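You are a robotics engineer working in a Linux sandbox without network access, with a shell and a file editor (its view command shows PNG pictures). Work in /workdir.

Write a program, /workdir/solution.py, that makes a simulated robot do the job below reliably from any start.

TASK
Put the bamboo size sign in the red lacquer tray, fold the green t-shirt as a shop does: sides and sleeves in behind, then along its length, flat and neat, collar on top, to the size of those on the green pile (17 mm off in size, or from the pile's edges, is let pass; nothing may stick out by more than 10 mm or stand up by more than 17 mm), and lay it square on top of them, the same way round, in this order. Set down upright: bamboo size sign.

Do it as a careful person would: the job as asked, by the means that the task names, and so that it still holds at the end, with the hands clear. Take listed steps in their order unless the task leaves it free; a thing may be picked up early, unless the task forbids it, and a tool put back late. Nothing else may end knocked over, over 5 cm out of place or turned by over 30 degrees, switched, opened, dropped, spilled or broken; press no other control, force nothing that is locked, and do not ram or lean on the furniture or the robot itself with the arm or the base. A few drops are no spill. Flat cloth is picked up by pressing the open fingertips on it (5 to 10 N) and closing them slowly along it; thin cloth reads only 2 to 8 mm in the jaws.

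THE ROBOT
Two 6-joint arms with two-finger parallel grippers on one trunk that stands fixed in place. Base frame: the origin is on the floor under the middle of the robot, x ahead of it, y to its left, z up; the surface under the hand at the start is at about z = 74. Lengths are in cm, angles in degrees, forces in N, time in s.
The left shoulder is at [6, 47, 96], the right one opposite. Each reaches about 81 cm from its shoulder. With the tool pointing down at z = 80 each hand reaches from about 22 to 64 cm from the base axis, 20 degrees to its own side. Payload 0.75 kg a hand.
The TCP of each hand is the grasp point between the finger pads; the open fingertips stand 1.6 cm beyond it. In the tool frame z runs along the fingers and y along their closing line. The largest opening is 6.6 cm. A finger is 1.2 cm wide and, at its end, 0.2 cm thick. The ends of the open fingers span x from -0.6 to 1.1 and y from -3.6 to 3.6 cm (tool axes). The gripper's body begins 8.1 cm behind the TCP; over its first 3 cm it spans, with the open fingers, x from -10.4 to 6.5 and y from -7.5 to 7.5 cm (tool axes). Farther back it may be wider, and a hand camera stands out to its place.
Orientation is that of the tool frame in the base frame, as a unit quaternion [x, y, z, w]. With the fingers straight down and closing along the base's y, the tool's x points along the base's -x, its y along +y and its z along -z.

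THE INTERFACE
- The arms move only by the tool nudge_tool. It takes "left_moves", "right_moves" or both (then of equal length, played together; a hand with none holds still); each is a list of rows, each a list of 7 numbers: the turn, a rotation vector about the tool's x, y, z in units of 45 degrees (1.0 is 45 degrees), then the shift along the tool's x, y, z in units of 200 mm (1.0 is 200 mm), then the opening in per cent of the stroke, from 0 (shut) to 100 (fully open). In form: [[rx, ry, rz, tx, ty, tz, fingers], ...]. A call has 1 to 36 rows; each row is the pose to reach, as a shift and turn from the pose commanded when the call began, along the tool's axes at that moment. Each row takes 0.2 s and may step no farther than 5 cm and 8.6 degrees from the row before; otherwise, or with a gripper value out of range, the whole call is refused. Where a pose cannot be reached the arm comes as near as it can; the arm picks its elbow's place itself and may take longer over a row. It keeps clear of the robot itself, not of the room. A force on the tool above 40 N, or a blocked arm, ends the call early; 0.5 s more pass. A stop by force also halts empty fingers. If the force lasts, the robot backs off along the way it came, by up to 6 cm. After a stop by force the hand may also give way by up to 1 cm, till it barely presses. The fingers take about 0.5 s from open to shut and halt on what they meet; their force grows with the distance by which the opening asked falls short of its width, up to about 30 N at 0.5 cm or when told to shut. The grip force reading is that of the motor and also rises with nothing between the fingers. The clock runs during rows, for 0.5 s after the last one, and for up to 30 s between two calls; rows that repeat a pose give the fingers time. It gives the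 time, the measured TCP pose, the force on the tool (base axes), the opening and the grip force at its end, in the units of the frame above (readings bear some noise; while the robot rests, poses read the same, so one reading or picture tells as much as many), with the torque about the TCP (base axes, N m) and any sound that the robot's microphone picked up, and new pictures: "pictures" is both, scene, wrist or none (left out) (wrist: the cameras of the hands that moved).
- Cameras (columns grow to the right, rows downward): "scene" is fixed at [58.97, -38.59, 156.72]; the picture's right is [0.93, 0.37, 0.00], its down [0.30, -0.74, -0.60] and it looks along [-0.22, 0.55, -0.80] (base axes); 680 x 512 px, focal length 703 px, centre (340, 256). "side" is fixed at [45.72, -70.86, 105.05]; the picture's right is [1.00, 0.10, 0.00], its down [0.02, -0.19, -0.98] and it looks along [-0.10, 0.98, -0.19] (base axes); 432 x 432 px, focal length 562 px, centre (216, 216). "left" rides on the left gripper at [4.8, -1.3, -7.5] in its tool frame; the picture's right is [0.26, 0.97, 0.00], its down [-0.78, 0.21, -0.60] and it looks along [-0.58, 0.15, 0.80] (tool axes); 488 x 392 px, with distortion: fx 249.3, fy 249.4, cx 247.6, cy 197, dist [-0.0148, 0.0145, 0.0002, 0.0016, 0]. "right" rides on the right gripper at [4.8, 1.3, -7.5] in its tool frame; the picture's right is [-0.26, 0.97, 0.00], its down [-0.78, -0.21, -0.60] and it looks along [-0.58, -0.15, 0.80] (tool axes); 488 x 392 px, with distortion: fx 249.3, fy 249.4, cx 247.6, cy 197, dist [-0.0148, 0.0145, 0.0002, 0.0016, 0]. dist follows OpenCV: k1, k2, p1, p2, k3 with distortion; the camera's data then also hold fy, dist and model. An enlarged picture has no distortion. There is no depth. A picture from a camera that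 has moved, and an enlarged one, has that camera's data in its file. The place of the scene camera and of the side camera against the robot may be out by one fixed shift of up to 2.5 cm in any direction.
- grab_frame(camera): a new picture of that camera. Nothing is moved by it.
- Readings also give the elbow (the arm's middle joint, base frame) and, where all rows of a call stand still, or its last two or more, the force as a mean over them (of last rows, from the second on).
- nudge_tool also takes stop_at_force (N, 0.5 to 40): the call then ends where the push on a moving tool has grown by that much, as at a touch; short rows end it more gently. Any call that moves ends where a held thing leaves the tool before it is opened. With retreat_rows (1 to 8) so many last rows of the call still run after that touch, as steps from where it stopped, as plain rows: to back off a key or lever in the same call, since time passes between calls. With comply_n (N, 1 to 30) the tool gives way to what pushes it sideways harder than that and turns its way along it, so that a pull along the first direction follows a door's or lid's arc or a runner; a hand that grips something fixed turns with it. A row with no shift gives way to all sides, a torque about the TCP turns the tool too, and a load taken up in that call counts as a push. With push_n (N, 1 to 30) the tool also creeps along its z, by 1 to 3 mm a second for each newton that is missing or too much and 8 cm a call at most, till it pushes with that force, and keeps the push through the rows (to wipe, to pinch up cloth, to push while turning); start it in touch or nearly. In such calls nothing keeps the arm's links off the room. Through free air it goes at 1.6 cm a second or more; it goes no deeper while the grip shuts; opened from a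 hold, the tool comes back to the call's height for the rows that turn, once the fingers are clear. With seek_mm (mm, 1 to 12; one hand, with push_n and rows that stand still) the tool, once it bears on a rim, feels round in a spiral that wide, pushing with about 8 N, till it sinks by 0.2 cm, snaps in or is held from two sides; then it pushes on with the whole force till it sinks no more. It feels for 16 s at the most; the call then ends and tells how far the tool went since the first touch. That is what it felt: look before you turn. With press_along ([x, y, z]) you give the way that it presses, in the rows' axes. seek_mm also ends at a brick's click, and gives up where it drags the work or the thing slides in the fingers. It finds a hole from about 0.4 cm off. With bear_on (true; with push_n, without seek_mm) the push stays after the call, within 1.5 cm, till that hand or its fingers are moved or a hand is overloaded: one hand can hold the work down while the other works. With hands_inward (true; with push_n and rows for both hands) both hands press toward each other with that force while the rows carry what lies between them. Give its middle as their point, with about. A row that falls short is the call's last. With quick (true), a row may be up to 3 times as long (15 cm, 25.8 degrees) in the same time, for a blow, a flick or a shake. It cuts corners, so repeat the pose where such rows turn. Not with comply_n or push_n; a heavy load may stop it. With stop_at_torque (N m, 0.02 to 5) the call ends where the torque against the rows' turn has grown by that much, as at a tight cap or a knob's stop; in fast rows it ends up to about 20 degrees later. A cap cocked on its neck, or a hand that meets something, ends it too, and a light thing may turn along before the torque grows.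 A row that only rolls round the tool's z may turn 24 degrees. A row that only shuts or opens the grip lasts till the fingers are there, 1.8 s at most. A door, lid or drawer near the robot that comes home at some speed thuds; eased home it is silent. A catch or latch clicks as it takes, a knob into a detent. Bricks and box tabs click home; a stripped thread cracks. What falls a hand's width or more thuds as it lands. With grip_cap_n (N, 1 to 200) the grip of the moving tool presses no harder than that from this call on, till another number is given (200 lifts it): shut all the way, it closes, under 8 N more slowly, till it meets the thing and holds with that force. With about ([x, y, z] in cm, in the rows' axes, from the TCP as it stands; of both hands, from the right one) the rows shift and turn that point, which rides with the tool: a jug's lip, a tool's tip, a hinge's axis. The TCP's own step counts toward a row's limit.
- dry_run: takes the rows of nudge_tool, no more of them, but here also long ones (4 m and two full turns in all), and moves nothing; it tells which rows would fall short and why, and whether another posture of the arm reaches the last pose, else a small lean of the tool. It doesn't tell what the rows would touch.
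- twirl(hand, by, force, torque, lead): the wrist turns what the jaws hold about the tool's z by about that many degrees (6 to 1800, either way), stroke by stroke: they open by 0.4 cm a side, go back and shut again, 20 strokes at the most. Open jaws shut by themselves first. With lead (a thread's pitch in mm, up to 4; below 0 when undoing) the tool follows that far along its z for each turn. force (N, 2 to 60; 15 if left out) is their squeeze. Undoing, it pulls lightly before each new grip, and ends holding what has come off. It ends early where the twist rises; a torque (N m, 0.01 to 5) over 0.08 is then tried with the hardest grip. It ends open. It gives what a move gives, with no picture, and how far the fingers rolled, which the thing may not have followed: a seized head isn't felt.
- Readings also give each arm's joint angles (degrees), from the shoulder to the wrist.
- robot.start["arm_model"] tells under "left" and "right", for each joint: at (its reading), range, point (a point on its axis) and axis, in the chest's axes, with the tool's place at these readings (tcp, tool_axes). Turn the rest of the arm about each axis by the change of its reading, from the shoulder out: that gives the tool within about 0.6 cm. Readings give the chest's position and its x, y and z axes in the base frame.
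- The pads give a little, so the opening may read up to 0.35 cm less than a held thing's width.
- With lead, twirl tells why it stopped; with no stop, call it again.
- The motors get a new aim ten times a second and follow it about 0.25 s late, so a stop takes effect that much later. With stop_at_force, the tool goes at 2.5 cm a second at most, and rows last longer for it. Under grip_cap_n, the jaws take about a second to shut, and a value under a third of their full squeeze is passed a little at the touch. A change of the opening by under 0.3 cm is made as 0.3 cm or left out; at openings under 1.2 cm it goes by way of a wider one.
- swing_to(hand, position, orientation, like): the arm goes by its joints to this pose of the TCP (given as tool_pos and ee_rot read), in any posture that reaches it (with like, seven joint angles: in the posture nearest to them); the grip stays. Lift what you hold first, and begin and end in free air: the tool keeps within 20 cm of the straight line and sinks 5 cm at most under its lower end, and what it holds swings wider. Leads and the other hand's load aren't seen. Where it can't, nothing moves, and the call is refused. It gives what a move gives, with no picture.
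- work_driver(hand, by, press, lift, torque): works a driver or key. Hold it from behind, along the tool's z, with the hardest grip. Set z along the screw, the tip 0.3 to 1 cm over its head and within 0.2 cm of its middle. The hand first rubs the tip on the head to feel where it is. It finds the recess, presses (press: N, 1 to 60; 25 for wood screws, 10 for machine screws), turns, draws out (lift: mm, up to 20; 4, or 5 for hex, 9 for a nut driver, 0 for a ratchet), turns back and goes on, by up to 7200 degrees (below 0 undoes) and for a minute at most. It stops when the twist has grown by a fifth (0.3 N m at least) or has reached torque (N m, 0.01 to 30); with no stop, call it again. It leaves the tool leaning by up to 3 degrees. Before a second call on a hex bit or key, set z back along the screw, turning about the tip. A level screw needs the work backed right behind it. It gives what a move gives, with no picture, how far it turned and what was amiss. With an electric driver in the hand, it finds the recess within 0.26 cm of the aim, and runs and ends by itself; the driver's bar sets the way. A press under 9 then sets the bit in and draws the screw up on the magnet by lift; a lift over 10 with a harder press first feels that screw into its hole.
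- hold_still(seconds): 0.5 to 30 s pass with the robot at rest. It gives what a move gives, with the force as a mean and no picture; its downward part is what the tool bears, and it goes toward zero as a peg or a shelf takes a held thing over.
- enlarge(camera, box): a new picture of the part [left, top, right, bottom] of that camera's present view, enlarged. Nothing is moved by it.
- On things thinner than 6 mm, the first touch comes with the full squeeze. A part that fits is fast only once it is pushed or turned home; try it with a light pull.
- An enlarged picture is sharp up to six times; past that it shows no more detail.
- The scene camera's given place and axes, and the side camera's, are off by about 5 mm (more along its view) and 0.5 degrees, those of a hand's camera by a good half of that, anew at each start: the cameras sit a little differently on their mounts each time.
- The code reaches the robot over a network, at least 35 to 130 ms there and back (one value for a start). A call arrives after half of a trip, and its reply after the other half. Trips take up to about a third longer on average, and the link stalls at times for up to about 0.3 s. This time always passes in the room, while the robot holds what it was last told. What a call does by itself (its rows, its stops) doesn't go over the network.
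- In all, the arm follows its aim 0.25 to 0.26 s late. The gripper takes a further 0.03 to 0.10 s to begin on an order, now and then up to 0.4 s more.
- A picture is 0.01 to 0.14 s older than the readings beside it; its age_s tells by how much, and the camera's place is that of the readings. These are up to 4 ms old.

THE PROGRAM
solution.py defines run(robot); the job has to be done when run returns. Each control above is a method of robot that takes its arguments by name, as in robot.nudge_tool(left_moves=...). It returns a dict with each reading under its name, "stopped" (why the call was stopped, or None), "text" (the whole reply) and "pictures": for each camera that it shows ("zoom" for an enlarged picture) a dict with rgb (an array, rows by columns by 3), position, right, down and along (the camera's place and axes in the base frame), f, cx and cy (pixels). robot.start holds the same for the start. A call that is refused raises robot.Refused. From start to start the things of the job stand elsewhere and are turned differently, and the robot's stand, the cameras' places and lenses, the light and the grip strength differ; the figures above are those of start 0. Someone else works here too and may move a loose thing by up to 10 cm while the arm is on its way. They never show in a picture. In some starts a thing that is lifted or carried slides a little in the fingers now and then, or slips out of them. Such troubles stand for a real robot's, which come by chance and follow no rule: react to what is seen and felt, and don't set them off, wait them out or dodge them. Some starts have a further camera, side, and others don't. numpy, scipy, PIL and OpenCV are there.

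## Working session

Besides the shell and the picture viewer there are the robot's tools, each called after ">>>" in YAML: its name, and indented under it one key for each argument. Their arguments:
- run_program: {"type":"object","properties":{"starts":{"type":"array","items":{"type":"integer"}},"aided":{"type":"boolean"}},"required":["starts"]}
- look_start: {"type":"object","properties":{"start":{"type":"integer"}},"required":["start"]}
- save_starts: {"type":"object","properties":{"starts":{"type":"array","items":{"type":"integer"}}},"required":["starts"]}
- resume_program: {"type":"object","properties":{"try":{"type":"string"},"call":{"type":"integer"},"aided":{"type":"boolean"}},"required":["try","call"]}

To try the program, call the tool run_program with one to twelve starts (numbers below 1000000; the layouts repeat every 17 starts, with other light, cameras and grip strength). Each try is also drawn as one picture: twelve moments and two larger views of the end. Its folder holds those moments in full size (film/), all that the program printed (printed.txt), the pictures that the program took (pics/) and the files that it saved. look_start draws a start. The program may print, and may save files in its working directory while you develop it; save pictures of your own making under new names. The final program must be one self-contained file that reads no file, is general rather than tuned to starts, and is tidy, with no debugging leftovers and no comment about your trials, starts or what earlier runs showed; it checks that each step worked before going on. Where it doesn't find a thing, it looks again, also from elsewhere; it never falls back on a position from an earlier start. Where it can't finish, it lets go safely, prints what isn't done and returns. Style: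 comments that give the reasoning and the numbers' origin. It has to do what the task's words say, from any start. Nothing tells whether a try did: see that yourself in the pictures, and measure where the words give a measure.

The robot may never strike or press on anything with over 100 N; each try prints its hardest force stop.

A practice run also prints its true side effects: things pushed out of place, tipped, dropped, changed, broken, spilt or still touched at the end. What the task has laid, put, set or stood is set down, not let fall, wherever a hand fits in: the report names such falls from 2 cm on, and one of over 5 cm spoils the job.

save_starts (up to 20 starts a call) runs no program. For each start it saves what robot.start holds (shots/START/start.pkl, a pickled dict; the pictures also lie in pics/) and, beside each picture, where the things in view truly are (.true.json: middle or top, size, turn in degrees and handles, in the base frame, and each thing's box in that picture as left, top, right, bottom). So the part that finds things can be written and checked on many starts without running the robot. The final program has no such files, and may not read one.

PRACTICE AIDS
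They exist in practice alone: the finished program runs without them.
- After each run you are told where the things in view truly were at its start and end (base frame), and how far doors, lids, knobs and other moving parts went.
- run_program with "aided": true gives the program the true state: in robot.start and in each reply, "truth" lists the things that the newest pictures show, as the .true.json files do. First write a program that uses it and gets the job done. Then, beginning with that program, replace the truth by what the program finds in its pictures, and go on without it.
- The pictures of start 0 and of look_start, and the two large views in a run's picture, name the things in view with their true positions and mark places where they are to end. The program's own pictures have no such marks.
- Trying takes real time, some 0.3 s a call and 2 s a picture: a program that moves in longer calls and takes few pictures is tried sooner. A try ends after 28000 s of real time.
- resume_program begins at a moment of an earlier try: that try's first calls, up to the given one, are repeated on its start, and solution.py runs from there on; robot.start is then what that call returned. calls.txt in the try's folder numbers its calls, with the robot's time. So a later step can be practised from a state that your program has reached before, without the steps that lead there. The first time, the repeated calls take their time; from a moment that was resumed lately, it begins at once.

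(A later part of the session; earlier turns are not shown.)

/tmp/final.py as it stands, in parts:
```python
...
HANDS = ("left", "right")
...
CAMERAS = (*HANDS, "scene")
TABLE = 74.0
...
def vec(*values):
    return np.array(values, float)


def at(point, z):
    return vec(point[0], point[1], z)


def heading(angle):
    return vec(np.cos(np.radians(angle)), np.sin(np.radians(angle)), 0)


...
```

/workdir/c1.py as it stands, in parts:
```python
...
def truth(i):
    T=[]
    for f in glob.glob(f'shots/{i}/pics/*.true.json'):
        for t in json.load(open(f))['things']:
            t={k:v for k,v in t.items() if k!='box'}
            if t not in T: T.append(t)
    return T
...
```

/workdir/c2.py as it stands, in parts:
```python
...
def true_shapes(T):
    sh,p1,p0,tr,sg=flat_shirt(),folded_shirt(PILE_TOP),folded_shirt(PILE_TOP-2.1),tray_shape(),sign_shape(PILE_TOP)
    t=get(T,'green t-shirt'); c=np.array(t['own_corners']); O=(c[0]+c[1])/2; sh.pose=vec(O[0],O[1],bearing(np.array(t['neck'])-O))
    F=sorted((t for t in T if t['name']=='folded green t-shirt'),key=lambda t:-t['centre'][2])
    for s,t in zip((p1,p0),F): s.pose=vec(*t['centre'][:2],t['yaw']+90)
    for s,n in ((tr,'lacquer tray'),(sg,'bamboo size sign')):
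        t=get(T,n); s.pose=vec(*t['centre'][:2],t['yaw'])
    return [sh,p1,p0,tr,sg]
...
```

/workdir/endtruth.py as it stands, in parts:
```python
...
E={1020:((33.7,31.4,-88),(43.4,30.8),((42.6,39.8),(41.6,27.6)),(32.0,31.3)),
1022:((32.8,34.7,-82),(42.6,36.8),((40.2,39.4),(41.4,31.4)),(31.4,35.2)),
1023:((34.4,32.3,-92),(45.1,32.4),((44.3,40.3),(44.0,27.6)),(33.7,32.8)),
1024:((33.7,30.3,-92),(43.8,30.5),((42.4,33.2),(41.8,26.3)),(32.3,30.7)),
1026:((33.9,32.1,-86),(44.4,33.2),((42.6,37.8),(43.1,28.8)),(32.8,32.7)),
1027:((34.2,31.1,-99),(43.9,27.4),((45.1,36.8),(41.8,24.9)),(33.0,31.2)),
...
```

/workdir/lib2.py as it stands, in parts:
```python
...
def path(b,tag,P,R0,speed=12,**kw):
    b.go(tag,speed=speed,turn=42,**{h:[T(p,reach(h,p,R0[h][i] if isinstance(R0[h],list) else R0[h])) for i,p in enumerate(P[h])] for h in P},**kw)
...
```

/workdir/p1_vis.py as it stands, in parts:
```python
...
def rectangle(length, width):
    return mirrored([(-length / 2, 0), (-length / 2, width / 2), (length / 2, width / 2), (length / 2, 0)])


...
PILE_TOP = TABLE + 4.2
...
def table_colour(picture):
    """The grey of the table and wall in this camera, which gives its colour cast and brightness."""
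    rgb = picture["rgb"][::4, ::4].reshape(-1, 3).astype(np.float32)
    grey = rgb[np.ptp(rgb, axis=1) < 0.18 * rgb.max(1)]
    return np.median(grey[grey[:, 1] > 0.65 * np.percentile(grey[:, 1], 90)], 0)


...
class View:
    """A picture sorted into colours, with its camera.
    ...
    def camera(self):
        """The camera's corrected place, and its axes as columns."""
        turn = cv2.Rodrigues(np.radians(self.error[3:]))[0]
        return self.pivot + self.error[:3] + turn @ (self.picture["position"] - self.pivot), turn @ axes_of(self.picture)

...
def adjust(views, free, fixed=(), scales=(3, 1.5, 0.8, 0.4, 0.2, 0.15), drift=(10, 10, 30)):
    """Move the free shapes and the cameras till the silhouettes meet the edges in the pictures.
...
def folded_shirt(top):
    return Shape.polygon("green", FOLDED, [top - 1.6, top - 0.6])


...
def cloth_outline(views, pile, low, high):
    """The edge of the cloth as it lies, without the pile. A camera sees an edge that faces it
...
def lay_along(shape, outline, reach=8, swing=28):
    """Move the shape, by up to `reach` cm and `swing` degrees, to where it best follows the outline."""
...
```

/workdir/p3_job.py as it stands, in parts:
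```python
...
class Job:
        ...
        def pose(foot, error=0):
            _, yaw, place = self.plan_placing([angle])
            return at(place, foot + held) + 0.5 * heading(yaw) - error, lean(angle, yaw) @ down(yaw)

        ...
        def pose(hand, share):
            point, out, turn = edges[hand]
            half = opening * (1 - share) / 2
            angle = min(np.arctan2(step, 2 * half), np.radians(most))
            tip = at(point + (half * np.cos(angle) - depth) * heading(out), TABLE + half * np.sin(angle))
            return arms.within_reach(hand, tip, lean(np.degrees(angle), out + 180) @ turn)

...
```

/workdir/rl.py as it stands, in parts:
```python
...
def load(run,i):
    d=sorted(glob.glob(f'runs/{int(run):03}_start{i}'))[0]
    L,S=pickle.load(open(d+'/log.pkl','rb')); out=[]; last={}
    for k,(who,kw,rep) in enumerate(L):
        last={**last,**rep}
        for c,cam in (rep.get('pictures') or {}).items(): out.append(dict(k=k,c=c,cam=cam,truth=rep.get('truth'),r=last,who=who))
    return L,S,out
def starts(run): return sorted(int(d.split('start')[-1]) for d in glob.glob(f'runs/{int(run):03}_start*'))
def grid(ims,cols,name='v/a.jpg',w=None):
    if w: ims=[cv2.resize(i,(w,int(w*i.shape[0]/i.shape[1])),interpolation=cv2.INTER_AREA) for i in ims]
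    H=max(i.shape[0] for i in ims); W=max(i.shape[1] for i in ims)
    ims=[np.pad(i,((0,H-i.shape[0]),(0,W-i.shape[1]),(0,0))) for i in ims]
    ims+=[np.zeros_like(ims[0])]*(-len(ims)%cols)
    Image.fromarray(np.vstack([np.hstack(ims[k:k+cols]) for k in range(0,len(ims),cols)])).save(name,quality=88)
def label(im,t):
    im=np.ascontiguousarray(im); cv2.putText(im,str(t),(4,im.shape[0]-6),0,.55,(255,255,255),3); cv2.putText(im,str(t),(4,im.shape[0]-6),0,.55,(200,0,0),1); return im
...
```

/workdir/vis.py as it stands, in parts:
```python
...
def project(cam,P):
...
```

```bash
cd /workdir && cat p3_job.py | sed -n 331,720p
```

```text
    def clamp(self, edges, outline, depth, step, most, thickness=LAYER, force=4):
        """Take edges (point, outward bearing, hand's turn) flat between the pads.

        One fingertip presses on the cloth `depth` inside the edge and stays there. The other
        slides in along the table and turns the edge up; the hand leans, by `most` degrees at most,
        to keep that one lower by `step`. Unlike a pinched ridge, this leaves no doubled cloth."""
        arms = self.arms
        opening, height = min(depth + 2.2, STROKE), 2.3 + thickness / 2

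        def pose(hand, share):
            point, out, turn = edges[hand]
            half = opening * (1 - share) / 2
            angle = min(np.arctan2(step, 2 * half), np.radians(most))
            tip = at(point + (half * np.cos(angle) - depth) * heading(out), TABLE + half * np.sin(angle))
            return arms.within_reach(hand, tip, lean(np.degrees(angle), out + 180) @ turn)

        grips = {hand: pose(hand, 0) for hand in edges}
        offsets = self.hover(grips, opening, outline, height)
        tips = {hand: grips[hand][0] + offsets[hand] for hand in edges}
        for harder in (0, 1, 3):
            if harder:
                arms.shift(dict.fromkeys(tips, 3.5 * UP))
                arms.move({hand: [(tip + height * UP, grips[hand][1], opening)] for hand, tip in tips.items()}, hold=1)
            self.press(tips, force + harder)
            ways = {hand: [] for hand in tips}
            for hand, way in ways.items():
                # The arm trails its aim by half a centimetre.
                start = arms.aim[hand][0] - grips[hand][0] - 0.5 * heading(edges[hand][1])
                for share in np.arange(1, 7) / 6:
                    tip, turn = pose(hand, share)
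                    way.append((start + tip, turn, opening * (1 - share)))
            self.shut(ways, force + harder, rows=1)
            # A hand whose fingertip has slid over the edge tries again, harder and a little farther out.
            tips = {hand: tip + 0.3 * heading(edges[hand][1]) for hand, tip in tips.items() if arms.width(hand) < 0.1}
            if not tips:
                break
        snap(*edges)
        return offsets

    def clamp_far_end(self, outline, turns, half, depth, to_right=0, **options):
        """Clamp the end at which the shirt's frame lies, squarely and `half` to each side. Returns the
        hands' offsets, and how far to one side of its middle the two grips have come to be."""
        frame, ahead = self.shirt, wrap(self.shirt.yaw - 180)
        offsets = self.clamp({hand: (frame.point(0, to_right - side * half), ahead, about(UP, ahead) @ turns[hand])
                              for hand, side in SIDES.items()}, outline, depth, **options)
        grips = {hand: frame.local(self.arms.tip(hand) - offsets[hand]) for hand in HANDS}
        note('grips', *grips.values())
        return offsets, vec(0, -(grips["left"][1] + grips["right"][1]) / 2, 0)

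    def slide(self, touches, yaws, centre, stages, thickness):
        """Turn and shift the cloth on the table with the shut fingertips pressed on it.

        `stages` lists the turn so far and where `centre` then is; the hands end at `yaws`."""
        arms, whole = self.arms, stages[-1][0]
        self.hover({hand: (touches[hand] + thickness * UP, down(yaws[hand] - whole)) for hand in HANDS},
                   0, self.cloth(0.3, 0.8 * thickness), height=2)
        self.press(touches, 3)
        between = (touches["left"] + touches["right"]) / 2
        ways = {}
        for hand, touch in touches.items():
            # The hands aim 0.8 cm farther apart each, or their lag would push up a wrinkle.
            arm = touch - centre + 0.8 * heading(bearing(touch - between))
            ways[hand] = [(at(place + about(UP, angle) @ arm, arms.aim[hand][0][2]), down(yaws[hand] - whole + angle))
                          for angle, place in stages]
        arms.reach(ways, rows=2, push_n=3)
        arms.shift(dict.fromkeys(HANDS, 6 * UP), speed=20)
        self.look()

    # ------------------------------------------------------------ folding

    def find_shirt(self):
        self.find("t-shirt", self.shirt, range(-40, 121, 5), HANDS, step=1)
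        seen = adjust(self.seen_by(HANDS), [self.shirt], self.pile)[0]
        note('shirt', seen, self.shirt.pose)
        expect(seen > 0.4, "the t-shirt doesn't lie flat")

    def shirt_part(self, wanted):
        """Fit one part of the flat outline alone: a wrinkle elsewhere then doesn't matter."""
        part = self.shirt.part(wanted)
        lay_along(part, self.cloth(0.25, 0.25))
        seen = adjust(self.seen_by(HANDS), [part], self.pile, CLOSE, drift=(2, 2, 5))[0]
        note('part', part.pose, seen)
        expect(seen > 0.4, "the t-shirt doesn't lie flat")
        return part

    def turn_shirt(self):
        """Slide the flat shirt round till its collar points left."""
        self.find_shirt()
        shirt, middle = self.shirt, self.middle
        self.arms.wall = middle + 25.7  # unlike the sign, cloth doesn't mind a hand that leans more
        centre = shirt.point(NECK / 2 + 0.6)
        # The left hand takes the shoulder, or as near to it as it reaches with a small lean.
        along = next((a for a in range(36, 16, -1) if apart(shirt.point(a, 16), SHOULDER["left"]) < 71.5), 16)
        touches = {"left": shirt.point(along, min(16, middle - 26)), "right": shirt.point(8, -10)}
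        # The shirt first moves right, so that its sleeve passes the pile.
        aside = min(centre[1], -11.5)
        stages = [((90 - shirt.yaw) * s, vec(np.interp(s, (0, 0.25, 0.6, 1), (centre[0], middle, middle - 1, middle)),
                                             np.interp(s, (0, 0.13, 0.5, 1), (centre[1], aside, aside, -8)), TABLE))
                  for s in np.arange(1, 13) / 12]
        self.slide(touches, {"left": 20, "right": 110}, centre, stages, LAYER)
        self.find_shirt()
        expect(abs(shirt.yaw - 90) < 12 and apart(shirt.point(NECK / 2), stages[-1][1]) < 6,
               "the t-shirt hasn't followed the hands", Missed)

    def fold_first_side(self):
        """Lift the shirt by the near fold line and lay it on its face, away from the robot."""
        arms = self.arms
        if self.tries:
            self.find_shirt()
        top = self.shirt_part(lambda along, across: (along > 29) & (across > -8))
        hem = self.shirt_part(lambda along, across: (along < 9) & (across > -17))
        # The folded edge comes to lie 1.25 and 0.45 cm inside the pinches: the bend takes this much.
        points = {"left": top.point(39, STRIP_WIDTH / 2 + 1.25), "right": hem.point(3.5, HEM_WIDTH / 2 + 0.45)}
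        turns = {"left": down(top.yaw - 180), "right": down(hem.yaw)}
        self.pinch({hand: (points[hand] + LAYER * UP, turns[hand]) for hand in HANDS}, self.cloth(0.25, 0.25))
        # The hands aim 2.3 cm wider than they hold, which the soft arms turn into a light pull.
        ys = {"left": 11, "right": 11 - 2.3 - apart(arms.tip("left"), arms.tip("right"))}

        def pose(hand, x, height, angle=0):
            return vec(x, ys[hand], TABLE + height), lean(angle, 0) @ down(-90 * SIDES[hand])

        # The cloth hangs 36 cm. The way down keeps it taut, so that it is drawn flat as it lands.
        self.carry({hand: [(at(arms.aim[hand][0], TABLE + 4), down(-90 * SIDES[hand])), pose(hand, points[hand][0], 17),
                           pose(hand, 29, 32), pose(hand, 23.5, 39)] for hand in HANDS}, speed=18)
        path = ((25, 36), (31.5, 28.5), (39, 23.5), (47.5, 17, 2.5), (54.5, 9.5, 9.5), (58.5, 4, 13.5), (61, 1.5, 16))
        self.carry({hand: [pose(hand, *place) for place in path] for hand in HANDS}, speed=14)
        self.trail = {}
        arms.move({hand: [(None, None, 2.4)] for hand in HANDS})
        snap('side')
        arms.reach({hand: [pose(hand, 63.5, 2.4, 32), pose(hand, 63, 9, 32)] for hand in HANDS}, speed=12)
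        self.shirt.pose = vec(62 - STRIP_WIDTH / 2, ys["right"] - 3.2, 90)
        self.look()

    def fold_second_side(self):
        """Fold the near side over, by its cuff and its hem corner, to the pile's width."""
        sleeve = self.shirt_part(lambda along, across: across > 17)
        body = self.shirt_part(lambda along, across: (along < 23) & (across > 0))
        far = side_of(self.cloth(0.6, 1.1), body, -90, 1, 41)
        note('far', far)
        expect(all(abs(far - STRIP_WIDTH / 2) < 4.5), "the first side hasn't come to lie on its fold line")
        fold = [body.point(along, across) for along, across in zip((1, 41), vec(HEM_WIDTH, STRIP_WIDTH) - far)]
        axis = bearing(fold[1] - fold[0])
        over, depth = heading(axis - 90), 2.4
        # The cuff slants, so that hand is turned by 20 degrees; the fold mirrors this.
        edges = {"left": (sleeve.point(32.3, 25.15), sleeve.yaw + 110, down(sleeve.yaw - 160)),
                 "right": (body.point(2.2, 16.55), body.yaw + 90, down(body.yaw))}
        offsets = self.clamp(edges, self.cloth(0.3, 0.4), depth, step=0.65, most=8)
        self.check_grip(HANDS, 0.1, 1.5)
        # How each hand ends: its lean, its height (the cuff lands on six layers, the hem on two),
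        # and how far it goes beyond the grip's mirror image.
        endings = {"left": (35, 2.4, -0.7), "right": (45, 1.7, 1.2)}
        ways, wipes = {}, {}
        for hand, (point, out, turn) in edges.items():
            angle, height, more = endings[hand]
            start = point - depth * heading(out)
            radius = (fold[0] - start) @ over
            twist = -2 * wrap(out - axis - 90)
            # The arc is flattened to 0.6 of its radius, so that it doesn't lift the body. The hand's
            # offset holds only for the posture in which it was seen.
            ways[hand] = [(start + (1 - s) * offsets[hand] + over * (radius + more / 2) * (1 - np.cos(np.pi * s))
                           + UP * (0.6 * radius * np.sin(np.pi * s) + 0.8 + (height - 0.8) * s),
                           about(UP, twist * s) @ lean(8 - (8 + angle) * s, out + 180) @ turn) for s in np.arange(1, 9) / 8]
            wipes[hand] = 3.5 * heading(out + 180 + twist) + 0.3 * UP
        self.carry({hand: way[:6] for hand, way in ways.items()}, speed=14)
        self.carry({hand: way[6:] for hand, way in ways.items()}, exact=True)
        note('ends', *(self.arms.tip(h) - ways[h][-1][0] for h in HANDS))
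        self.let_go(wipes)
        self.look()
        snap('side')
        outline = self.find_strip()
        # The neck lies 1.1 cm nearer to the hem than on the flat shirt.
        self.collar = outline.fixed_to(at(self.shirt.point(NECK - 1.1), self.shirt.yaw)).part(
            lambda along, across: (abs(along + 1) < 7) & (abs(across) < 13))

    def find_strip(self):
        """Set the shirt's frame on the folded strip, and return its outline."""
        strip = Shape.polygon("green", [(a + NECK / 2, b) for a, b in rectangle(NECK, STRIP_WIDTH)], [TABLE + 0.6])
        self.find("t-shirt with its sides folded in", strip, range(70, 201, 5), HANDS, step=1)
        outline = self.cloth(0.4, 1.0)
        for _ in range(2):
            left, right = side_of(outline, strip, 90, 1, 41), side_of(outline, strip, -90, 1, 41)
            ends = [strip.point(along, across) for along, across in zip((1, 41), (left - right) / 2)]
            yaw = bearing(ends[1] - ends[0])
            hem = side_of(outline, strip, 180, -7, 7).mean()
            strip.pose = at(ends[0] - (1 + hem) * heading(yaw), strip.yaw + wrap(yaw - strip.yaw))
        self.shirt.pose = strip.pose
        note('strip', strip.pose, left + right)
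        expect(all(abs(left + right - (HEM_WIDTH, STRIP_WIDTH)) < 4), "the sides haven't folded to the pile's width")
        return outline

    def turn_strip(self):
        """Slide the strip round till it lies between the arms, its collar toward the robot and
        its hem, at x = 53.5, within reach of both."""
        self.find_strip()
        strip = self.shirt
        centre = strip.point(22.5)
        xs = np.minimum(centre[0], (np.inf, 46.8, 44, 43, 31))  # nearer by degrees, to stay within reach
        stages = [((180 - strip.yaw) * s, vec(np.interp(s, (0, 0.25, 0.5, 0.8, 1), xs),
                                              np.interp(s, (0, 0.4, 1), (centre[1], centre[1], -1.5)), TABLE))
                  for s in np.arange(1, 13) / 12]
        touches = {"left": strip.point(27, 2), "right": strip.point(3, -3)}
        self.slide(touches, {"left": 0, "right": 108}, centre, stages, 3 * LAYER)
        self.find_strip()
        expect(abs(strip.yaw - 180) < 10 and apart(strip.point(22.5), stages[-1][1]) < 5,
               "the t-shirt hasn't followed the hands", Missed)

    def fold_in_half(self):
        """Take the hem through both flaps, and turn the hem half over onto the sleeves."""
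        arms, strip, collar, half = self.arms, self.shirt, self.collar, 5.7
        outline = self.find_strip()
        # Sliding may have bent the hem's end aside. The grips follow it, to stay 1.4 cm inside its sides.
        spare = [side_of(outline, strip, facing, 0.5, 6.5).min() - half - 1.4 for facing in (90, -90)]
        strip.pose = at(strip.point(0, min(spare[0], 0) - min(spare[1], 0)), strip.yaw)
        offsets, aside = self.clamp_far_end(outline, HEM_TURNS, half, depth=3, step=0.4, most=15, thickness=2 * LAYER)
        self.check_grip(HANDS, 0.15, 2)

        def along(*path):
            return abreast(HEM_TURNS, half + 0.3, offsets, collar.point(), wrap(collar.yaw - 180), path)

        # The collar hangs over the table's edge. Lifting the hem away from the robot draws the
        # neck to x = 27.5; 40 cm of cloth lie between it and the hands.
        slack = strip.point()[0] - 27.5
        collar.pose = at(strip.point(slack), strip.yaw)
        self.carry(along((slack - 1.5, 5, 2), (30, 12.5, 11)))
        self.carry(along((32.6, 16, 15)), exact=True)
        pulled_to = np.mean([arms.tip(hand) - offsets[hand] for hand in HANDS], 0)
        self.carry(along((26, 19, 12), (20.5, 20.3, 12), (15.5, 16.3, 6)), hold=2)
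        # The strip may have swung on the way. Before the crease forms, see where the collar is.
        views = [self.view(camera) for camera in CAMERAS]
        adjust(views, [collar], self.pile, (2, *CLOSE), drift=(1.5, 2, 2.5))
        note('collar', 0, collar.pose, bearing(collar.point() - pulled_to) % 360, views[0].error, views[1].error, *offsets.values())
        collar.pose[2] = bearing(collar.point() - pulled_to) % 360
        # The flap that fell by itself, now on the left, juts out farther than the one that was laid.
        error = at(views[0].error + views[1].error, 0) / 2
        offsets = {hand: aside - error + vec(0.25 * side, 0, 0) for hand, side in SIDES.items()}
        self.carry(along((13.7, 16, 9), (8.1, 12, 8), (5.6, 6.5, 5)), exact=True)
        snap('left', 'right', 'scene')
        self.carry(along((4.4, 3.0, 3)), speed=6, exact=True)
        self.let_go(dict.fromkeys(HANDS, 2.8 * heading(collar.yaw) + 1.0 * UP))
        strip.pose = at(collar.point(-21.3), collar.yaw)
        self.look()
        snap('side')
        self.find_packet()

    def find_packet(self):
        """Set the shirt's frame on the middle of the crease, and return the packet's outline."""
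        packet, outline = self.shirt, self.cloth(0.6, 2.0)
        for _ in range(2):
            left, right = side_of(outline, packet, 90, 2.5, 17.5), side_of(outline, packet, -90, 2.5, 17.5)
            crease = side_of(outline, packet, 180, -7, 7)
            slant = np.degrees((np.diff(left - right)[0] / 15 + np.diff(crease)[0] / 14) / 3)
            packet.pose = at(packet.point(-crease.mean(), (left - right)[0] / 2), packet.yaw + slant)
        note('packet', packet.pose, left, right, crease, packet.local(self.collar.pose))
        expect(abs((left + right).mean() - FOLDED_WIDTH) < 3.5, "the hem half hasn't come to lie on the other")
        return outline

    def packet_length(self):
        """From the crease to the collar's two tips, 5.2 cm to each side; hanging adds 0.7 cm."""
        along, across = self.shirt.local(self.cloth(0.4, 0.8).points).T
        tips = [along[(abs(across - 5.2 * side) < 2) & (abs(along - 22) < 3)] for side in (1, -1)]
        lengths = [np.percentile(tip, 90) + 0.7 if len(tip) else FOLDED_LENGTH for tip in tips]
        note('length', lengths)
        return np.clip(np.mean(lengths), FOLDED_LENGTH - 1, FOLDED_LENGTH + 1)

    # ------------------------------------------------------------ the pile

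    def find_pile(self, others):
        """Fit the pile afresh, within 10 cm of where it should be."""
        views, top = self.seen_by(CAMERAS), self.pile[0].part()
        lay_along(top, cloth_outline(views, [], TABLE + 1, PILE_TOP - 0.6), reach=10, swing=12)
        for shirt in self.pile[::-1]:
            shirt.pose = shirt.pose + top.pose - self.pile[0].pose
        seen = adjust(views, self.pile, others, (1.5, 0.8, 0.4, 0.2), drift=(1.5, 1.5, 6))
        note('pile', seen, *(p.pose for p in self.pile))
        expect(max(seen[:len(self.pile)]) > 0.25, "the green pile can't be made out", Missed)

    def push_pile(self, goal, others, within, bias, height, rise):
        """Slide the whole pile sideways to the pose `goal`, with both open fingertips against its lowest
        shirt at `height`. Its side isn't straight, so the hand is turned by `bias` to keep it from turning."""
        arms, pile = self.arms, self.pile[0]
        step, across = goal - pile.pose, pile.local(goal)[1]
        if abs(across) < within:
            return
        toward = pile.yaw + 90 * np.sign(across)
        # The push goes through the middle of the two shirts, and begins farther out if the lower one juts.
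        middle = (pile.point() + self.pile[1].point()) / 2
        middle -= max((middle - self.pile[1].point()) @ heading(toward), 0) * heading(toward)
        slant = np.clip(pile.local(goal)[0] / abs(across), -0.4, 0.4)
        lever = -(heading(toward) + slant * heading(pile.yaw)) * FOLDED_WIDTH / 2
        touch = at(middle + lever, TABLE + height)
        turn, back = lean(26, toward) @ down(toward), -2.5 * heading(toward)
        arms.travel({"left": [(touch + back + 12 * UP, turn, STROKE)]})
        arms.move({"left": [(touch + back + 2 * UP,)]})
        touch = touch + arms.lag("left")
        turn = about(UP, step[2] + bias - LASTING[5] * self.errors["left"][5]) @ turn
        # The hand comes down aslant, over what lies flat beside the pile. Then it rises a little,
        # or it would press the pile onto the table.
        end = touch + at(step, rise) + about(UP, step[2]) @ lever - lever
        arms.move({"left": [(touch + 0.4 * back,), (touch,), (end, turn)]}, speed=5)
        arms.move({"left": [(end + back + 1.5 * UP,), (end + back + 12 * UP,)]}, speed=20)
        for shirt in self.pile:
            shirt.pose = shirt.pose + step
        self.look()
        self.find_pile(others)
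        expect(abs(pile.local(goal)[1]) < within, "the pile hasn't slid far enough", Missed)

    def fetch_pile(self):
        """Bring the pile up to 4 cm from the packet, where the right hand reaches it. With its middle
        at x = 31.6 or more, it is clear of the robot's body."""
        packet = self.cloth(0.6, 2.0).part(lambda x, y: y < self.shirt.pose[1] + FOLDED_WIDTH / 2 + 2)
        self.find_pile([packet])
        if self.home is None:
            self.home = np.maximum(self.pile[0].pose, (31.6, -np.inf, -np.inf))
        nearer = np.clip(self.home[0] - 34, 0, 2.8)  # the table's edge is 4 cm away
        goal = vec(self.home[0] - nearer, max(self.shirt.pose[1] + 22.7, 21), 0)
        # Going this way the hand stays higher, and it mustn't get in between the two shirts.
        self.push_pile(goal, [packet], within=1.8, bias=0, height=1.1, rise=0.7)

    def return_pile(self):
        if self.tries:
            self.find_pile([])
        if self.home is not None:
            self.push_pile(self.home, [], within=2.8, bias=-4, height=1.35, rise=0.2)
        snap('side')

    def lay_on_pile(self):
        """Lift the packet by both ends of its crease, and draw it onto the pile over the far edge."""
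        arms, pile, packet, half, depth = self.arms, self.pile[0], self.shirt, 6.85, 4.2
        outline = self.find_packet()
        hang, at_pile = self.packet_length() - depth, dict.fromkeys(HANDS, 0)
        # Over the pile, the right wrist is near the end of its roll and can't follow a turn to the right.
        turns = {**CREASE_TURNS, "right": about(UP, max(-pile.yaw - 1, 0)) @ CREASE_TURNS["right"]}

        def over_pile(*path):  # counted from the pile's far edge
            return abreast(turns, half, at_pile, pile.point(FOLDED_LENGTH / 2, 0, PILE_TOP), pile.yaw, path)

        # The packet will hide the pile, so the empty hands first see how they stand to it.
        at_pile = self.hover({hand: way[0] for hand, way in over_pile((-hang, 2, 0)).items()}, STROKE, outline)
        at_packet, aside = self.clamp_far_end(outline, CREASE_TURNS, half, depth, self.to_right,
                                              step=1.3, most=28, thickness=12 * LAYER, force=5)
        # Both halves together read 0.7 to 1 cm; one alone would let the packet fall open. That is
        # what jaws get that are too near the side, so the next try is farther in.
        self.to_right += 0.6 * sum(side for hand, side in SIDES.items() if arms.width(hand) <= 0.55)
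        self.check_grip(HANDS, 0.55 if self.tries < 2 else 0.15, 2.5)
        # If the packet hangs aslant or stretched, its sleeves slide out. So the hands part only as
        # far as they have closed in on shutting, and they keep their difference in height as read:
        # both grips are truly level now.
        left, right = (arms.tip(hand) - at_packet[hand] for hand in HANDS)
        half = np.clip(apart(left, right) / 2 + 0.7, half - 0.3, half + 0.2)
        for hand, side in SIDES.items():
            held = aside + side * np.clip((left[2] - right[2]) / 2, -0.6, 0.6) * UP
            at_packet[hand] += held
            at_pile[hand] += held + (0, -0.45, 0)  # it comes to lie this much left of where it is held
        lift = abreast(CREASE_TURNS, half, at_packet, packet.point(depth), wrap(packet.yaw - 180),
                       ((-0.5, 4, -20), (-2, 13, -5), (-2, 20, 0), (-2, PILE_TOP - TABLE + hang + 4, 0)))
        across = over_pile((2.8, hang + 4, 30), (2.3, hang, 33))
        self.carry(raised({hand: lift[hand] + across[hand] for hand in HANDS}, "left", (0, 0, 0, 1.2, 1.4, 0)), speed=10)
        # The packet's end dips 3.5 cm behind the pile. The hands circle the pile's edge, so that it
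        # combs the hem half flat under the rest, and then draw that end up over it.
        self.carry(over_pile((2.0, hang - 3.5, 33)), speed=10, exact=True)
        snap('side', 'scene')
        circle = over_pile(*[(*(hang - 3.4) * heading(angle)[:2], pitch)
                             for angle, pitch in ((96, 29), (112, 22), (134, 15), (152, 12))])
        self.carry(raised(circle, "right", (1.2, 1.4, 1, 0)), speed=8, exact=True)
        self.carry(over_pile((4.3 - hang, 3.8, 12)), speed=8, exact=True)
        snap('side', 'scene')
        self.carry(over_pile((3.3 - hang, 3.2, 6), (-hang, 2.2, -8)), speed=5, exact=True)
        snap('side', 'scene', 'left', 'right')
        # The right hand is at full stretch and sags, so it leaves more steeply, not to drag its corner along.
        self.let_go({"left": -3.2 * heading(pile.yaw) + 0.6 * UP, "right": -2.8 * heading(pile.yaw) + 2.1 * UP}, opening=3)
        snap('side', 'scene')
        # A light pat flattens the two corners that were held.
        arms.reach(over_pile((-hang - 0.8, 6, -5)))
        arms.shift(dict.fromkeys(HANDS, -3 * UP), 2, rows=3, hold=5, push_n=4)
        arms.shift(dict.fromkeys(HANDS, vec(0.7, 0, 7)), speed=8)
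        snap('left', 'right')
        self.look()
        snap('side')

    def shoulders_aside(self):
        """How far the laid shirt's shoulders lie to the left of the pile's."""
        view, pile = self.views["left"], self.pile[0]
        along, across = pile.local(cloth_outline([view], [], PILE_TOP + 1, PILE_TOP + 1.8).points).T
        sides = across[(abs(along - 6.5) < 3.5) & (abs(across) < FOLDED_WIDTH)]
        printed = pile.local(view.on_plane(view.holes("green"), PILE_TOP + 2.6))
        printed = printed[(abs(printed) < FOLDED_WIDTH / 2).all(1)]
        expect(len(sides) > 10 and len(printed) > 100, "the t-shirt doesn't lie face up on the pile")
        note('sides', np.percentile(sides, (93, 7)), printed.mean(0))
        # Each moves half as far as the shoulders: the print lies halfway to the crease, and on one
```

```bash
cd /workdir && cat p3_job.py | sed -n 721,780p; cat p2_arm.py; cat dev.py var.py; cat final.py
```

```text
        # side the outline is the pile's own. With the shirt square, the two add up to 0.9 cm.
        return np.percentile(sides, (7, 93)).mean() + printed[:, 1].mean() - 0.9

    def square_up(self):
        """The collar end may have swung aside as it was laid. Slide it back with the fingertips,
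        which stay open: shut ones could catch a fold and lift it."""
        arms, pile = self.arms, self.pile[0]
        for _ in range(2):
            aside = self.shoulders_aside()
            note('aside', aside)
            if not 1.1 < abs(aside) < 6:
                return
            back = -np.sign(aside) * heading(pile.yaw + 90)
            touch = pile.point(4.5, aside, PILE_TOP + 3) + 4 * back  # near the leading side, so that it pulls
            arms.travel({"left": [(touch + 9 * UP, down(pile.yaw - 90), 4)]})
            arms.move({"left": [(touch + 1.5 * UP,)]})
            arms.shift({"left": at(touch - arms.tip("left"), -2.5)}, rows=3, hold=5, push_n=3)
            # The arm's lag and the cloth's stretch take up 0.6 cm.
            arms.shift({"left": (min(abs(aside), 3) + 0.6) * back}, rows=6, hold=1, push_n=3)
            arms.shift({"left": vec(0.7, 0, 7) - 0.5 * back}, speed=8)
            self.look()

    def check_pile(self):
        """The shirt has to show the outline of a folded one, square on the pile."""
        pile, laid = self.pile[0], folded_shirt(PILE_TOP + 2.6)
        laid.pose = pile.pose.copy()
        seen = adjust(self.seen_by(CAMERAS), [laid], self.pile, (1.5, 0.8, 0.4, 0.3), drift=(2, 2, 6))[0]
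        note('laid', seen, pile.local(laid.pose), laid.yaw - pile.yaw)
        self.pile.append(laid)
        expect(seen > 0.3 and all(abs(pile.local(laid.pose)) < 1.7), "the t-shirt doesn't lie square on the pile")


def run(robot):
    job = Job(robot)
    parts = {"put the sign in the tray": (job.survey, job.move_sign),
             "fold the t-shirt": (job.turn_shirt, job.fold_first_side, job.fold_second_side,
                                  job.turn_strip, job.fold_in_half),
             "lay the t-shirt square on the pile": (job.fetch_pile, job.lay_on_pile, job.square_up, job.check_pile)}
    undone = list(parts)
    try:
        for part, steps in parts.items():
            for step in steps:
                stage(job, step.__name__)
                job.attempt(step)
            undone.remove(part)
    except (Failed, robot.Refused) as reason:
        print(f"Not done: {', '.join(undone)}; {reason}.")
        note('FAILED', str(reason))
        with contextlib.suppress(Failed, robot.Refused):
            job.put_back()
            job.look()
    try:
        stage(job, "return_pile")
        job.attempt(job.return_pile)
    except (Failed, robot.Refused) as reason:
        print(f"Not done: slide the pile back to its place; {reason}.")
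        note('FAILED', str(reason))
# ---------------------------------------------------------------- moving

FINGERTIP = 1.6   # beyond the TCP
STROKE = 6.6      # the largest opening
SHOULDER = {"left": vec(6, 47, 96), "right": vec(6, -47, 96)}
# Corners of the gripper's body, from the fingertips along the tool's axes.
BODY = np.array([(x, side * y, z) for x, y in ((6.5, 2.5), (2.5, 7.5), (-2.5, 7.5), (-10.4, 2.5))
                 for side in (1, -1) for z in (-9.7, -13)])


def spare_reach(hand, tip, turn):
    """How much farther the wrist could go. From the arm model: links of 30.6 and 30 cm, 21.6 cm
    from wrist to fingertips, and an upper arm that can't sink under 4.6 cm above the shoulder."""
    wrist = tip - 21.6 * turn[:, 2] - SHOULDER[hand]
    if wrist[2] > 9:
        return 60.3 - np.linalg.norm(wrist)
    return 30.25 + np.sqrt(max(30 ** 2 - (wrist[2] - 4.6) ** 2, 0)) - np.hypot(*wrist[:2])


class Arms:
    """Moves both arms through poses of the base frame, keeping track of what was commanded."""

    def __init__(self, robot):
        self.robot, self.readings = robot, robot.start
        self.aim = {hand: self.pose(hand) for hand in HANDS}
        self.opening = {hand: self.width(hand) for hand in HANDS}
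        self.wall = np.inf  # the x that the hands' bodies stay short of

    def pose(self, hand):
        turn = Rotation.from_quat(self.readings[hand + "_ee_rot"]).as_matrix()
        return vec(*self.readings[hand + "_tool_pos"]) + FINGERTIP * turn[:, 2], turn

    def tip(self, hand):
        return self.pose(hand)[0]

    def width(self, hand):
        return self.readings[hand + "_width"]

    def lag(self, hand):
        """How far the soft arm rests from its aim."""
        return self.aim[hand][0] - self.tip(hand)

    def within_reach(self, hand, tip, turn):
        """The pose, with the fingers leant as far as it takes to get there and to keep off the wall."""
        away = bearing(tip - SHOULDER[hand])
        # Fingers that dip by less than 25 degrees would line up with the forearm, and the wrist would flip.
        turn = max((lean(angle, away) @ turn for angle in range(0, 73, 2)),
                   key=lambda t: (t[2, 2] < -0.42, min(spare_reach(hand, tip, t), 1.5)))
        return tip, min((lean(angle, 0) @ turn for angle in range(0, 41, 2)),
                        key=lambda t: max(tip[0] + max(BODY @ t[0]), self.wall))

    def move(self, ways, speed=14, rows=1, hold=0, **options):
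        """Go through each hand's list of (tip, turn, opening); what is left out or None stays.

        Each leg takes at least `rows` rows, and the last pose is kept for `hold` more.
        Returns whether the end was reached."""
        most_turn = 22 if options.get("quick") else 8  # degrees a row, under the limits 25.8 and 8.6
        paths = {hand: [(*self.aim[hand], self.opening[hand])] for hand in ways}
        for leg in zip(*ways.values()):
            ends = {hand: [old if new is None else new for old, new in zip(paths[hand][-1], (*goal, None, None))]
                    for hand, goal in zip(ways, leg)}
            twists = {hand: Rotation.from_matrix(paths[hand][-1][1].T @ ends[hand][1]).as_rotvec() for hand in ways}
            count = int(np.ceil(max(rows, *(np.linalg.norm(ends[h][0] - paths[h][-1][0]) / (0.2 * speed) for h in ways),
                                    *(np.degrees(np.linalg.norm(twists[h])) / most_turn for h in ways))))
            for hand, (end, _, final) in ends.items():
                tip, turn, opening = paths[hand][-1]
                for t in np.arange(1, count + 1) / count:
                    # The fingers shut by degrees but open at once: small steps open are slow.
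                    paths[hand].append((tip + t * (end - tip), turn @ cv2.Rodrigues(t * twists[hand])[0],
                                        max(final, opening + t * (final - opening))))
        paths = {hand: path[1:] + path[-1:] * hold for hand, path in paths.items()}
        length = len(next(iter(paths.values())))
        return all(self.send({hand: path[k:k + 36] for hand, path in paths.items()}, options)
                   for k in range(0, length, 36))

    def send(self, paths, options):
        moves = {}
        for hand, path in paths.items():
            start, axes = self.aim[hand]
            moves[hand + "_moves"] = [
                [*(Rotation.from_matrix(axes.T @ turn).as_rotvec(degrees=True) / 45).tolist(),
                 *(axes.T @ (tip - start - FINGERTIP * (turn[:, 2] - axes[:, 2])) / 20).tolist(),
                 float(np.clip(100 * opening / STROKE, 0, 100))] for tip, turn, opening in path]
        reply = self.robot.nudge_tool(**moves, **options)
        self.readings = {**self.readings, **reply}
        arrived = not reply["stopped"] and "out of reach" not in reply["text"]
        for hand, path in paths.items():
            tip, turn, self.opening[hand] = path[-1]
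            if not arrived:
                tip, turn = self.pose(hand)
            elif "push_n" in options:
                # Pressing has moved the aim; the arm gives about 1.1 mm a newton.
                tip = tip + turn[:, 2] * (self.tip(hand)[2] - 0.11 * options["push_n"] - tip[2]) / turn[2, 2]
            self.aim[hand] = tip, turn
        expect(not reply["stopped"] or "left the tool" in reply["stopped"], "a hand has met something", Missed)
        return arrived

    def reach(self, ways, **options):
        """Go through (tip, turn) poses, leaning the fingers where a place is too far."""
        return self.move({hand: [self.within_reach(hand, *pose) for pose in way] for hand, way in ways.items()}, **options)

    def travel(self, ways, **options):
        """Go fast through free air. The wrists roll by way of straight ahead, where they have no stop."""
        def halfway(start, end):
            yaws = [bearing(-turn[:, 0]) for turn in (start[1], end[1])]
            turned = about(UP, (yaws[1] - yaws[0]) / 2)
            between = Rotation.from_matrix([turned @ start[1], turned.T @ end[1]]).mean()
            return (start[0] + end[0]) / 2, between.as_matrix(), *end[2:]

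        return self.move({hand: [halfway(self.aim[hand], way[0]), *way] for hand, way in ways.items()},
                         speed=45, quick=True, **options)

    def shift(self, steps, opening=None, **options):
        return self.move({hand: [(*self.within_reach(hand, self.aim[hand][0] + step, self.aim[hand][1]), opening)]
                          for hand, step in steps.items()}, **options)

    def settle(self, hand, tip, turn):
        """Go to a pose by the joints, which also makes the commanded pose known again."""
        reply = self.robot.swing_to(hand=hand, position=(tip - FINGERTIP * turn[:, 2]).tolist(),
                                    orientation=Rotation.from_matrix(turn).as_quat().tolist(),
                                    like=self.robot.start[hand + "_joint angles"])
        self.readings = {**self.readings, **reply}
        self.aim[hand] = tip, turn




# ================= development wrapper (not part of the final program)
import os, pickle, time, traceback
_f = open('log.txt', 'w') if 'runs' in os.getcwd() else None
def _log(*a): print(*a, file=_f, flush=True)
def note(*a): _log('  #', *[np.round(np.array(x, float), 2).tolist() if not isinstance(x, str) else x for x in a])
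def startno(): return int(os.getcwd().split('start')[-1].split('_')[0])
class _Proxy:
    def __init__(s, r): s.r = r; s.start = r.start; s.Refused = r.Refused; s.L = [('start', {}, r.start)]; s.job = None
    def __getattr__(s, name):
        def call(**kw):
            rep = getattr(s.r, name)(**kw)
            who = [f.name for f in traceback.extract_stack()[:-1] if f.name not in ('send', '<genexpr>', 'move', '<dictcomp>', '<listcomp>', 'run', '<module>', '_run_code', '_run_module_as_main')][-3:]
            s.L.append(('.'.join(who), kw, rep))
            if name != 'grab_frame':
                o = f"[{len(s.L)-1}] {'.'.join(who)} t={rep.get('time')}" + (f" STOP={rep['stopped']}" if rep.get('stopped') else '')
                for h in HANDS:
                    if h + '_moves' in kw or kw.get('hand') == h:
                        R = Rotation.from_quat(rep[h + '_ee_rot']).as_matrix()
                        o += f" | {h[0]} {(rep[h+'_tool_pos']+1.6*R[:,2]).round(1).tolist()} F={np.round(rep[h+'_force']).astype(int).tolist()} w={rep[h+'_width']} g={rep[h+'_gripper_force']:.0f}"
                x = [l for l in rep['text'].split('\n') if l and not l.startswith(('stops so far', 'left_', 'right_', 'chest', 'time', 'left joints', 'right joints', 'picture'))]
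                _log(o + (f'\n   TEXT {x}' if x else ''))
            return rep
        return call
_px = None
P = {}
def snap(*cams):
    for c in cams:
        if c in _px.start['pictures']: _px.grab_frame(camera=c)
def stage(job, name):
    _px.job = job
    _log(f'== {name} (after call {len(_px.L)-1}) cpu={time.process_time():.1f}')
    _px.S.append((name, len(_px.L) - 1, dict(grey=dict(job.grey), errors=dict(job.errors), middle=job.middle, poses=[s.pose.copy() for s in (job.shirt, job.tray, job.sign, *job.pile)])))
    if name == STOP_AT: raise Failed('stop here')
_run = run
def run(robot):
    global _px
    _px = _Proxy(robot); _px.S = []
    P.update(VARIANTS.get(startno(), {})); _log(P)
    try: _run(_px)
    except Exception: _log(traceback.format_exc())
    finally:
        if _f: pickle.dump((_px.L, _px.S), open('log.pkl', 'wb'))


STOP_AT = None
VARIANTS = {}
"""python3 final.py [out] : the final program, without development lines"""
import re,sys
s=''.join(open(f).read().rstrip('\n')+'\n\n\n' for f in ('p0_head.py','p1_vis.py','p2_arm.py','p3_job.py')).rstrip('\n')+'\n'
s=''.join(l for l in s.splitlines(True) if not re.match(r'\s*(note|snap|stage)\(',l))
compile(s,'solution.py','exec')
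open(sys.argv[1] if len(sys.argv)>1 else 'solution.py','w').write(s)
```

```bash
cd /workdir && tail -52 runs/036_start1431/calls.txt | cut -c1-110 | paste - - ; ls runs/036_start1431/pics/*.png | xargs -n1 basename | tail -24 | tr '\n' ' '; echo;  tail -40 runs/036_start1436/calls.txt | cut -c1-110 | paste - -; ls runs/036_start1436/pics/*.png | xargs -n1 basename | tail -20 | tr '\n' ' '; cat rl.py | head -60
```

```text
105 137.9 s nudge_tool	106 138.0 s grab_frame
107 138.1 s grab_frame	108 138.1 s grab_frame
109 140.5 s nudge_tool	110 141.9 s nudge_tool
111 142.0 s grab_frame	112 142.1 s grab_frame
113 143.9 s nudge_tool	114 145.3 s nudge_tool
115 145.4 s grab_frame	116 145.5 s grab_frame
117 148.1 s nudge_tool	118 150.4 s nudge_tool
119 151.2 s nudge_tool	120 158.2 s nudge_tool
121 159.2 s nudge_tool	122 162.5 s nudge_tool
123 163.8 s nudge_tool	124 165.6 s nudge_tool
125 171.2 s nudge_tool	126 172.2 s nudge_tool
127 173.4 s nudge_tool	128 174.4 s nudge_tool
129 176.5 s nudge_tool	130 178.1 s nudge_tool
131 179.3 s nudge_tool	132 181.9 s nudge_tool
133 181.9 s grab_frame	134 182.0 s grab_frame
135 182.1 s grab_frame	136 183.5 s nudge_tool
137 184.7 s nudge_tool	138 186.8 s nudge_tool
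139 188.8 s nudge_tool	140 190.4 s nudge_tool
141 192.6 s nudge_tool	142 192.7 s grab_frame
143 192.8 s grab_frame	144 192.8 s grab_frame
145 194.3 s nudge_tool	146 194.3 s grab_frame
147 194.4 s grab_frame	148 194.5 s grab_frame
149 196.7 s nudge_tool	150 198.1 s nudge_tool
151 202.1 s nudge_tool	152 203.4 s nudge_tool
153 206.4 s nudge_tool	154 206.5 s grab_frame
155 206.6 s grab_frame	156 206.7 s grab_frame
105_right.png 106_scene.png 115_left.png 116_right.png 117_scene.png 124_left.png 125_right.png 126_scene.png 129_left.png 130_right.png 133_left.png 134_right.png 155_left.png 156_right.png 157_scene.png 165_left.png 166_right.png 167_scene.png 169_left.png 170_right.png 171_scene.png 178_left.png 179_right.png 180_scene.png 
104 139.6 s nudge_tool	105 141.3 s nudge_tool
106 141.4 s grab_frame	107 141.4 s grab_frame
108 141.5 s grab_frame	109 144.0 s nudge_tool
110 145.3 s nudge_tool	111 145.4 s grab_frame
112 145.5 s grab_frame	113 147.4 s nudge_tool
114 148.7 s nudge_tool	115 148.8 s grab_frame
116 148.9 s grab_frame	117 151.4 s nudge_tool
118 153.7 s nudge_tool	119 154.5 s nudge_tool
120 161.7 s nudge_tool	121 162.6 s nudge_tool
122 166.0 s nudge_tool	123 167.2 s nudge_tool
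124 168.9 s nudge_tool	125 174.5 s nudge_tool
126 175.5 s nudge_tool	127 176.7 s nudge_tool
128 177.6 s nudge_tool	129 179.8 s nudge_tool
130 181.3 s nudge_tool	131 182.5 s nudge_tool
132 185.1 s nudge_tool	133 185.1 s grab_frame
134 185.2 s grab_frame	135 185.3 s grab_frame
136 187.9 s nudge_tool	137 189.2 s nudge_tool
138 193.0 s nudge_tool	139 194.3 s nudge_tool
140 197.3 s nudge_tool	141 197.4 s grab_frame
142 197.4 s grab_frame	143 197.5 s grab_frame
095_right.png 104_left.png 105_right.png 106_scene.png 115_left.png 116_right.png 117_scene.png 124_left.png 125_right.png 126_scene.png 129_left.png 130_right.png 133_left.png 134_right.png 155_left.png 156_right.png 157_scene.png 164_left.png 165_right.png 166_scene.png """read a run's log"""
import pickle,glob,sys,os
from c2 import *
from vis import top,project
def load(run,i):
    d=sorted(glob.glob(f'runs/{int(run):03}_start{i}'))[0]
    L,S=pickle.load(open(d+'/log.pkl','rb')); out=[]; last={}
    for k,(who,kw,rep) in enumerate(L):
        last={**last,**rep}
        for c,cam in (rep.get('pictures') or {}).items(): out.append(dict(k=k,c=c,cam=cam,truth=rep.get('truth'),r=last,who=who))
    return L,S,out
def starts(run): return sorted(int(d.split('start')[-1]) for d in glob.glob(f'runs/{int(run):03}_start*'))
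def grid(ims,cols,name='v/a.jpg',w=None):
    if w: ims=[cv2.resize(i,(w,int(w*i.shape[0]/i.shape[1])),interpolation=cv2.INTER_AREA) for i in ims]
    H=max(i.shape[0] for i in ims); W=max(i.shape[1] for i in ims)
    ims=[np.pad(i,((0,H-i.shape[0]),(0,W-i.shape[1]),(0,0))) for i in ims]
    ims+=[np.zeros_like(ims[0])]*(-len(ims)%cols)
    Image.fromarray(np.vstack([np.hstack(ims[k:k+cols]) for k in range(0,len(ims),cols)])).save(name,quality=88)
def label(im,t):
    im=np.ascontiguousarray(im); cv2.putText(im,str(t),(4,im.shape[0]-6),0,.55,(255,255,255),3); cv2.putText(im,str(t),(4,im.shape[0]-6),0,.55,(200,0,0),1); return im
def mkview(p,st=None,fitted=False):
    c=p['c']; g=st['grey'][c] if st and c in st['grey'] else table_colour(p['cam'])
    piv=tip(p['r'],c) if c in HANDS else np.array(p['cam']['position'],float)
    if fitted: return View(p['cam'],g,piv,(.03,.05),st['errors'][c])
    return View(p['cam'],g,piv,(.6,2.5) if c in HANDS else (1.3,.5))

def tp(v,**k):
    o,ax=v.camera(); cam={**v.picture,'position':o,'right':ax[:,0],'down':ax[:,1],'along':ax[:,2]}; return top(cam,**k)
```

```bash
cd /workdir && cat > t80.py <<'EOF'
"""python3 t80.py RUN starts : strip, packet, first lay, end (lookout pictures of final-file runs)"""
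from rl import *
from endtruth import E
import json
run=int(sys.argv[1]); ims=[]; s=float(os.environ.get('S',10))
def pic(f):
    c=json.load(open(f[:-3]+'json')); c={k:np.array(v) if isinstance(v,list) else v for k,v in c.items()}; c['rgb']=np.array(Image.open(f).convert('RGB')); return c
def looks(i):
    d=f'runs/{run:03}_start{i}/pics'; F={c:sorted(glob.glob(f'{d}/*_{c}.png')) for c in CAMERAS}
    piv={'left':vec(31,39,116),'right':vec(40,-37,114)}; V={}; G={}
    for c in CAMERAS:
        p=pic(F[c][1]); G[c]=table_colour(p); V[c]=View(p,G[c],piv.get(c,p['position']),(.6,2.5) if c in HANDS else (1.3,.5))
    adjust(list(V.values()),[],true_shapes(truth(i%17)))
    p0=V['left'].picture['position']; out=[]
    for f in F['left'][1:]:
        j=json.load(open(f[:-3]+'json'))
        if np.linalg.norm(np.array(j['position'])-p0)<3: out.append(f)
    return out,(lambda f,c='left': View(pic(f),G[c],V[c].pivot,(.03,.05),V[c].error))
def rect(v,pose,Z,la=15,lb=14):
    o,ax=v.camera(); cam={**v.picture,'position':o,'right':ax[:,0],'down':ax[:,1],'along':ax[:,2]}
    A,B=np.meshgrid(np.arange(la,-la,-1/s),np.arange(lb,-lb,-1/s),indexing='ij'); y=pose[2]
    uv=(project(cam,at(pose,Z)+A[...,None]*heading(y)+B[...,None]*heading(y+90))-.5).astype(np.float32)
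    im=cv2.remap(cam['rgb'],uv[...,0],uv[...,1],cv2.INTER_CUBIC); g=np.median(im[100:-100,100:-100,1]); return np.clip((im-.3*g)*170/(.7*g),0,255).astype(np.uint8)
if __name__=='__main__':
  for i in list(map(int,sys.argv[2:])) or starts(run):
    F,mk=looks(i); n=[int(os.path.basename(f)[:3]) for f in F]
    k=max(j for j in range(1,len(n)) if n[j]-n[j-1]>=28)
    print(i,n,k)
    ims.append(label(rect(mk(F[k-1]),vec(39,-1,0),75.5),f'{i} packet'))
    pl=folded_shirt(PILE_TOP); pl.pose=vec(E[i][0][0]-1,23,0); v=mk(F[k-1]); lay_along(pl,cloth_outline([v],[],TABLE+1,PILE_TOP-.6),reach=6,swing=12); adjust([v],[pl],[],(1.5,.8,.4,.2),drift=(1.5,1.5,6))
    print('   pile',pl.pose.round(1))
    for f,z,nm in ((F[k-1],78.2,'pile'),(F[k],79.5,'laid')):
        im=rect(mk(f),pl.pose,z); cv2.rectangle(im,(int((14-9.45)*s),int((15-11.45)*s)),(int((14+9.45)*s),int((15+11.45)*s)),(255,0,0),1); ims.append(label(im,f'{i} {nm}'))
    im=rect(mk(F[-1]),vec(*E[i][0])+(0,0,90),79.5); cv2.rectangle(im,(int((14-9.45)*s),int((15-11.45)*s)),(int((14+9.45)*s),int((15+11.45)*s)),(255,0,0),1); ims.append(label(im,f'{i} end'))
  grid(ims,4)
EOF
S=12 python3 t80.py 36 1431 1436 1433 1439
```

```text
1431 [2, 22, 35, 56, 76, 89, 115, 124, 155, 165, 169, 178] 8
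   pile [33.1 21.9 -6.2]
1436 [2, 22, 35, 57, 76, 89, 115, 124, 155, 164] 8
   pile [30.5 22.5  3.2]
1433 [2, 22, 35, 56, 75, 88, 114, 123, 154, 163] 8
   pile [32.8 21.6 -2. ]
1439 [2, 22, 35, 57, 76, 89, 116, 125, 156, 165] 8
   pile [32.5 22.1 -1. ]
```

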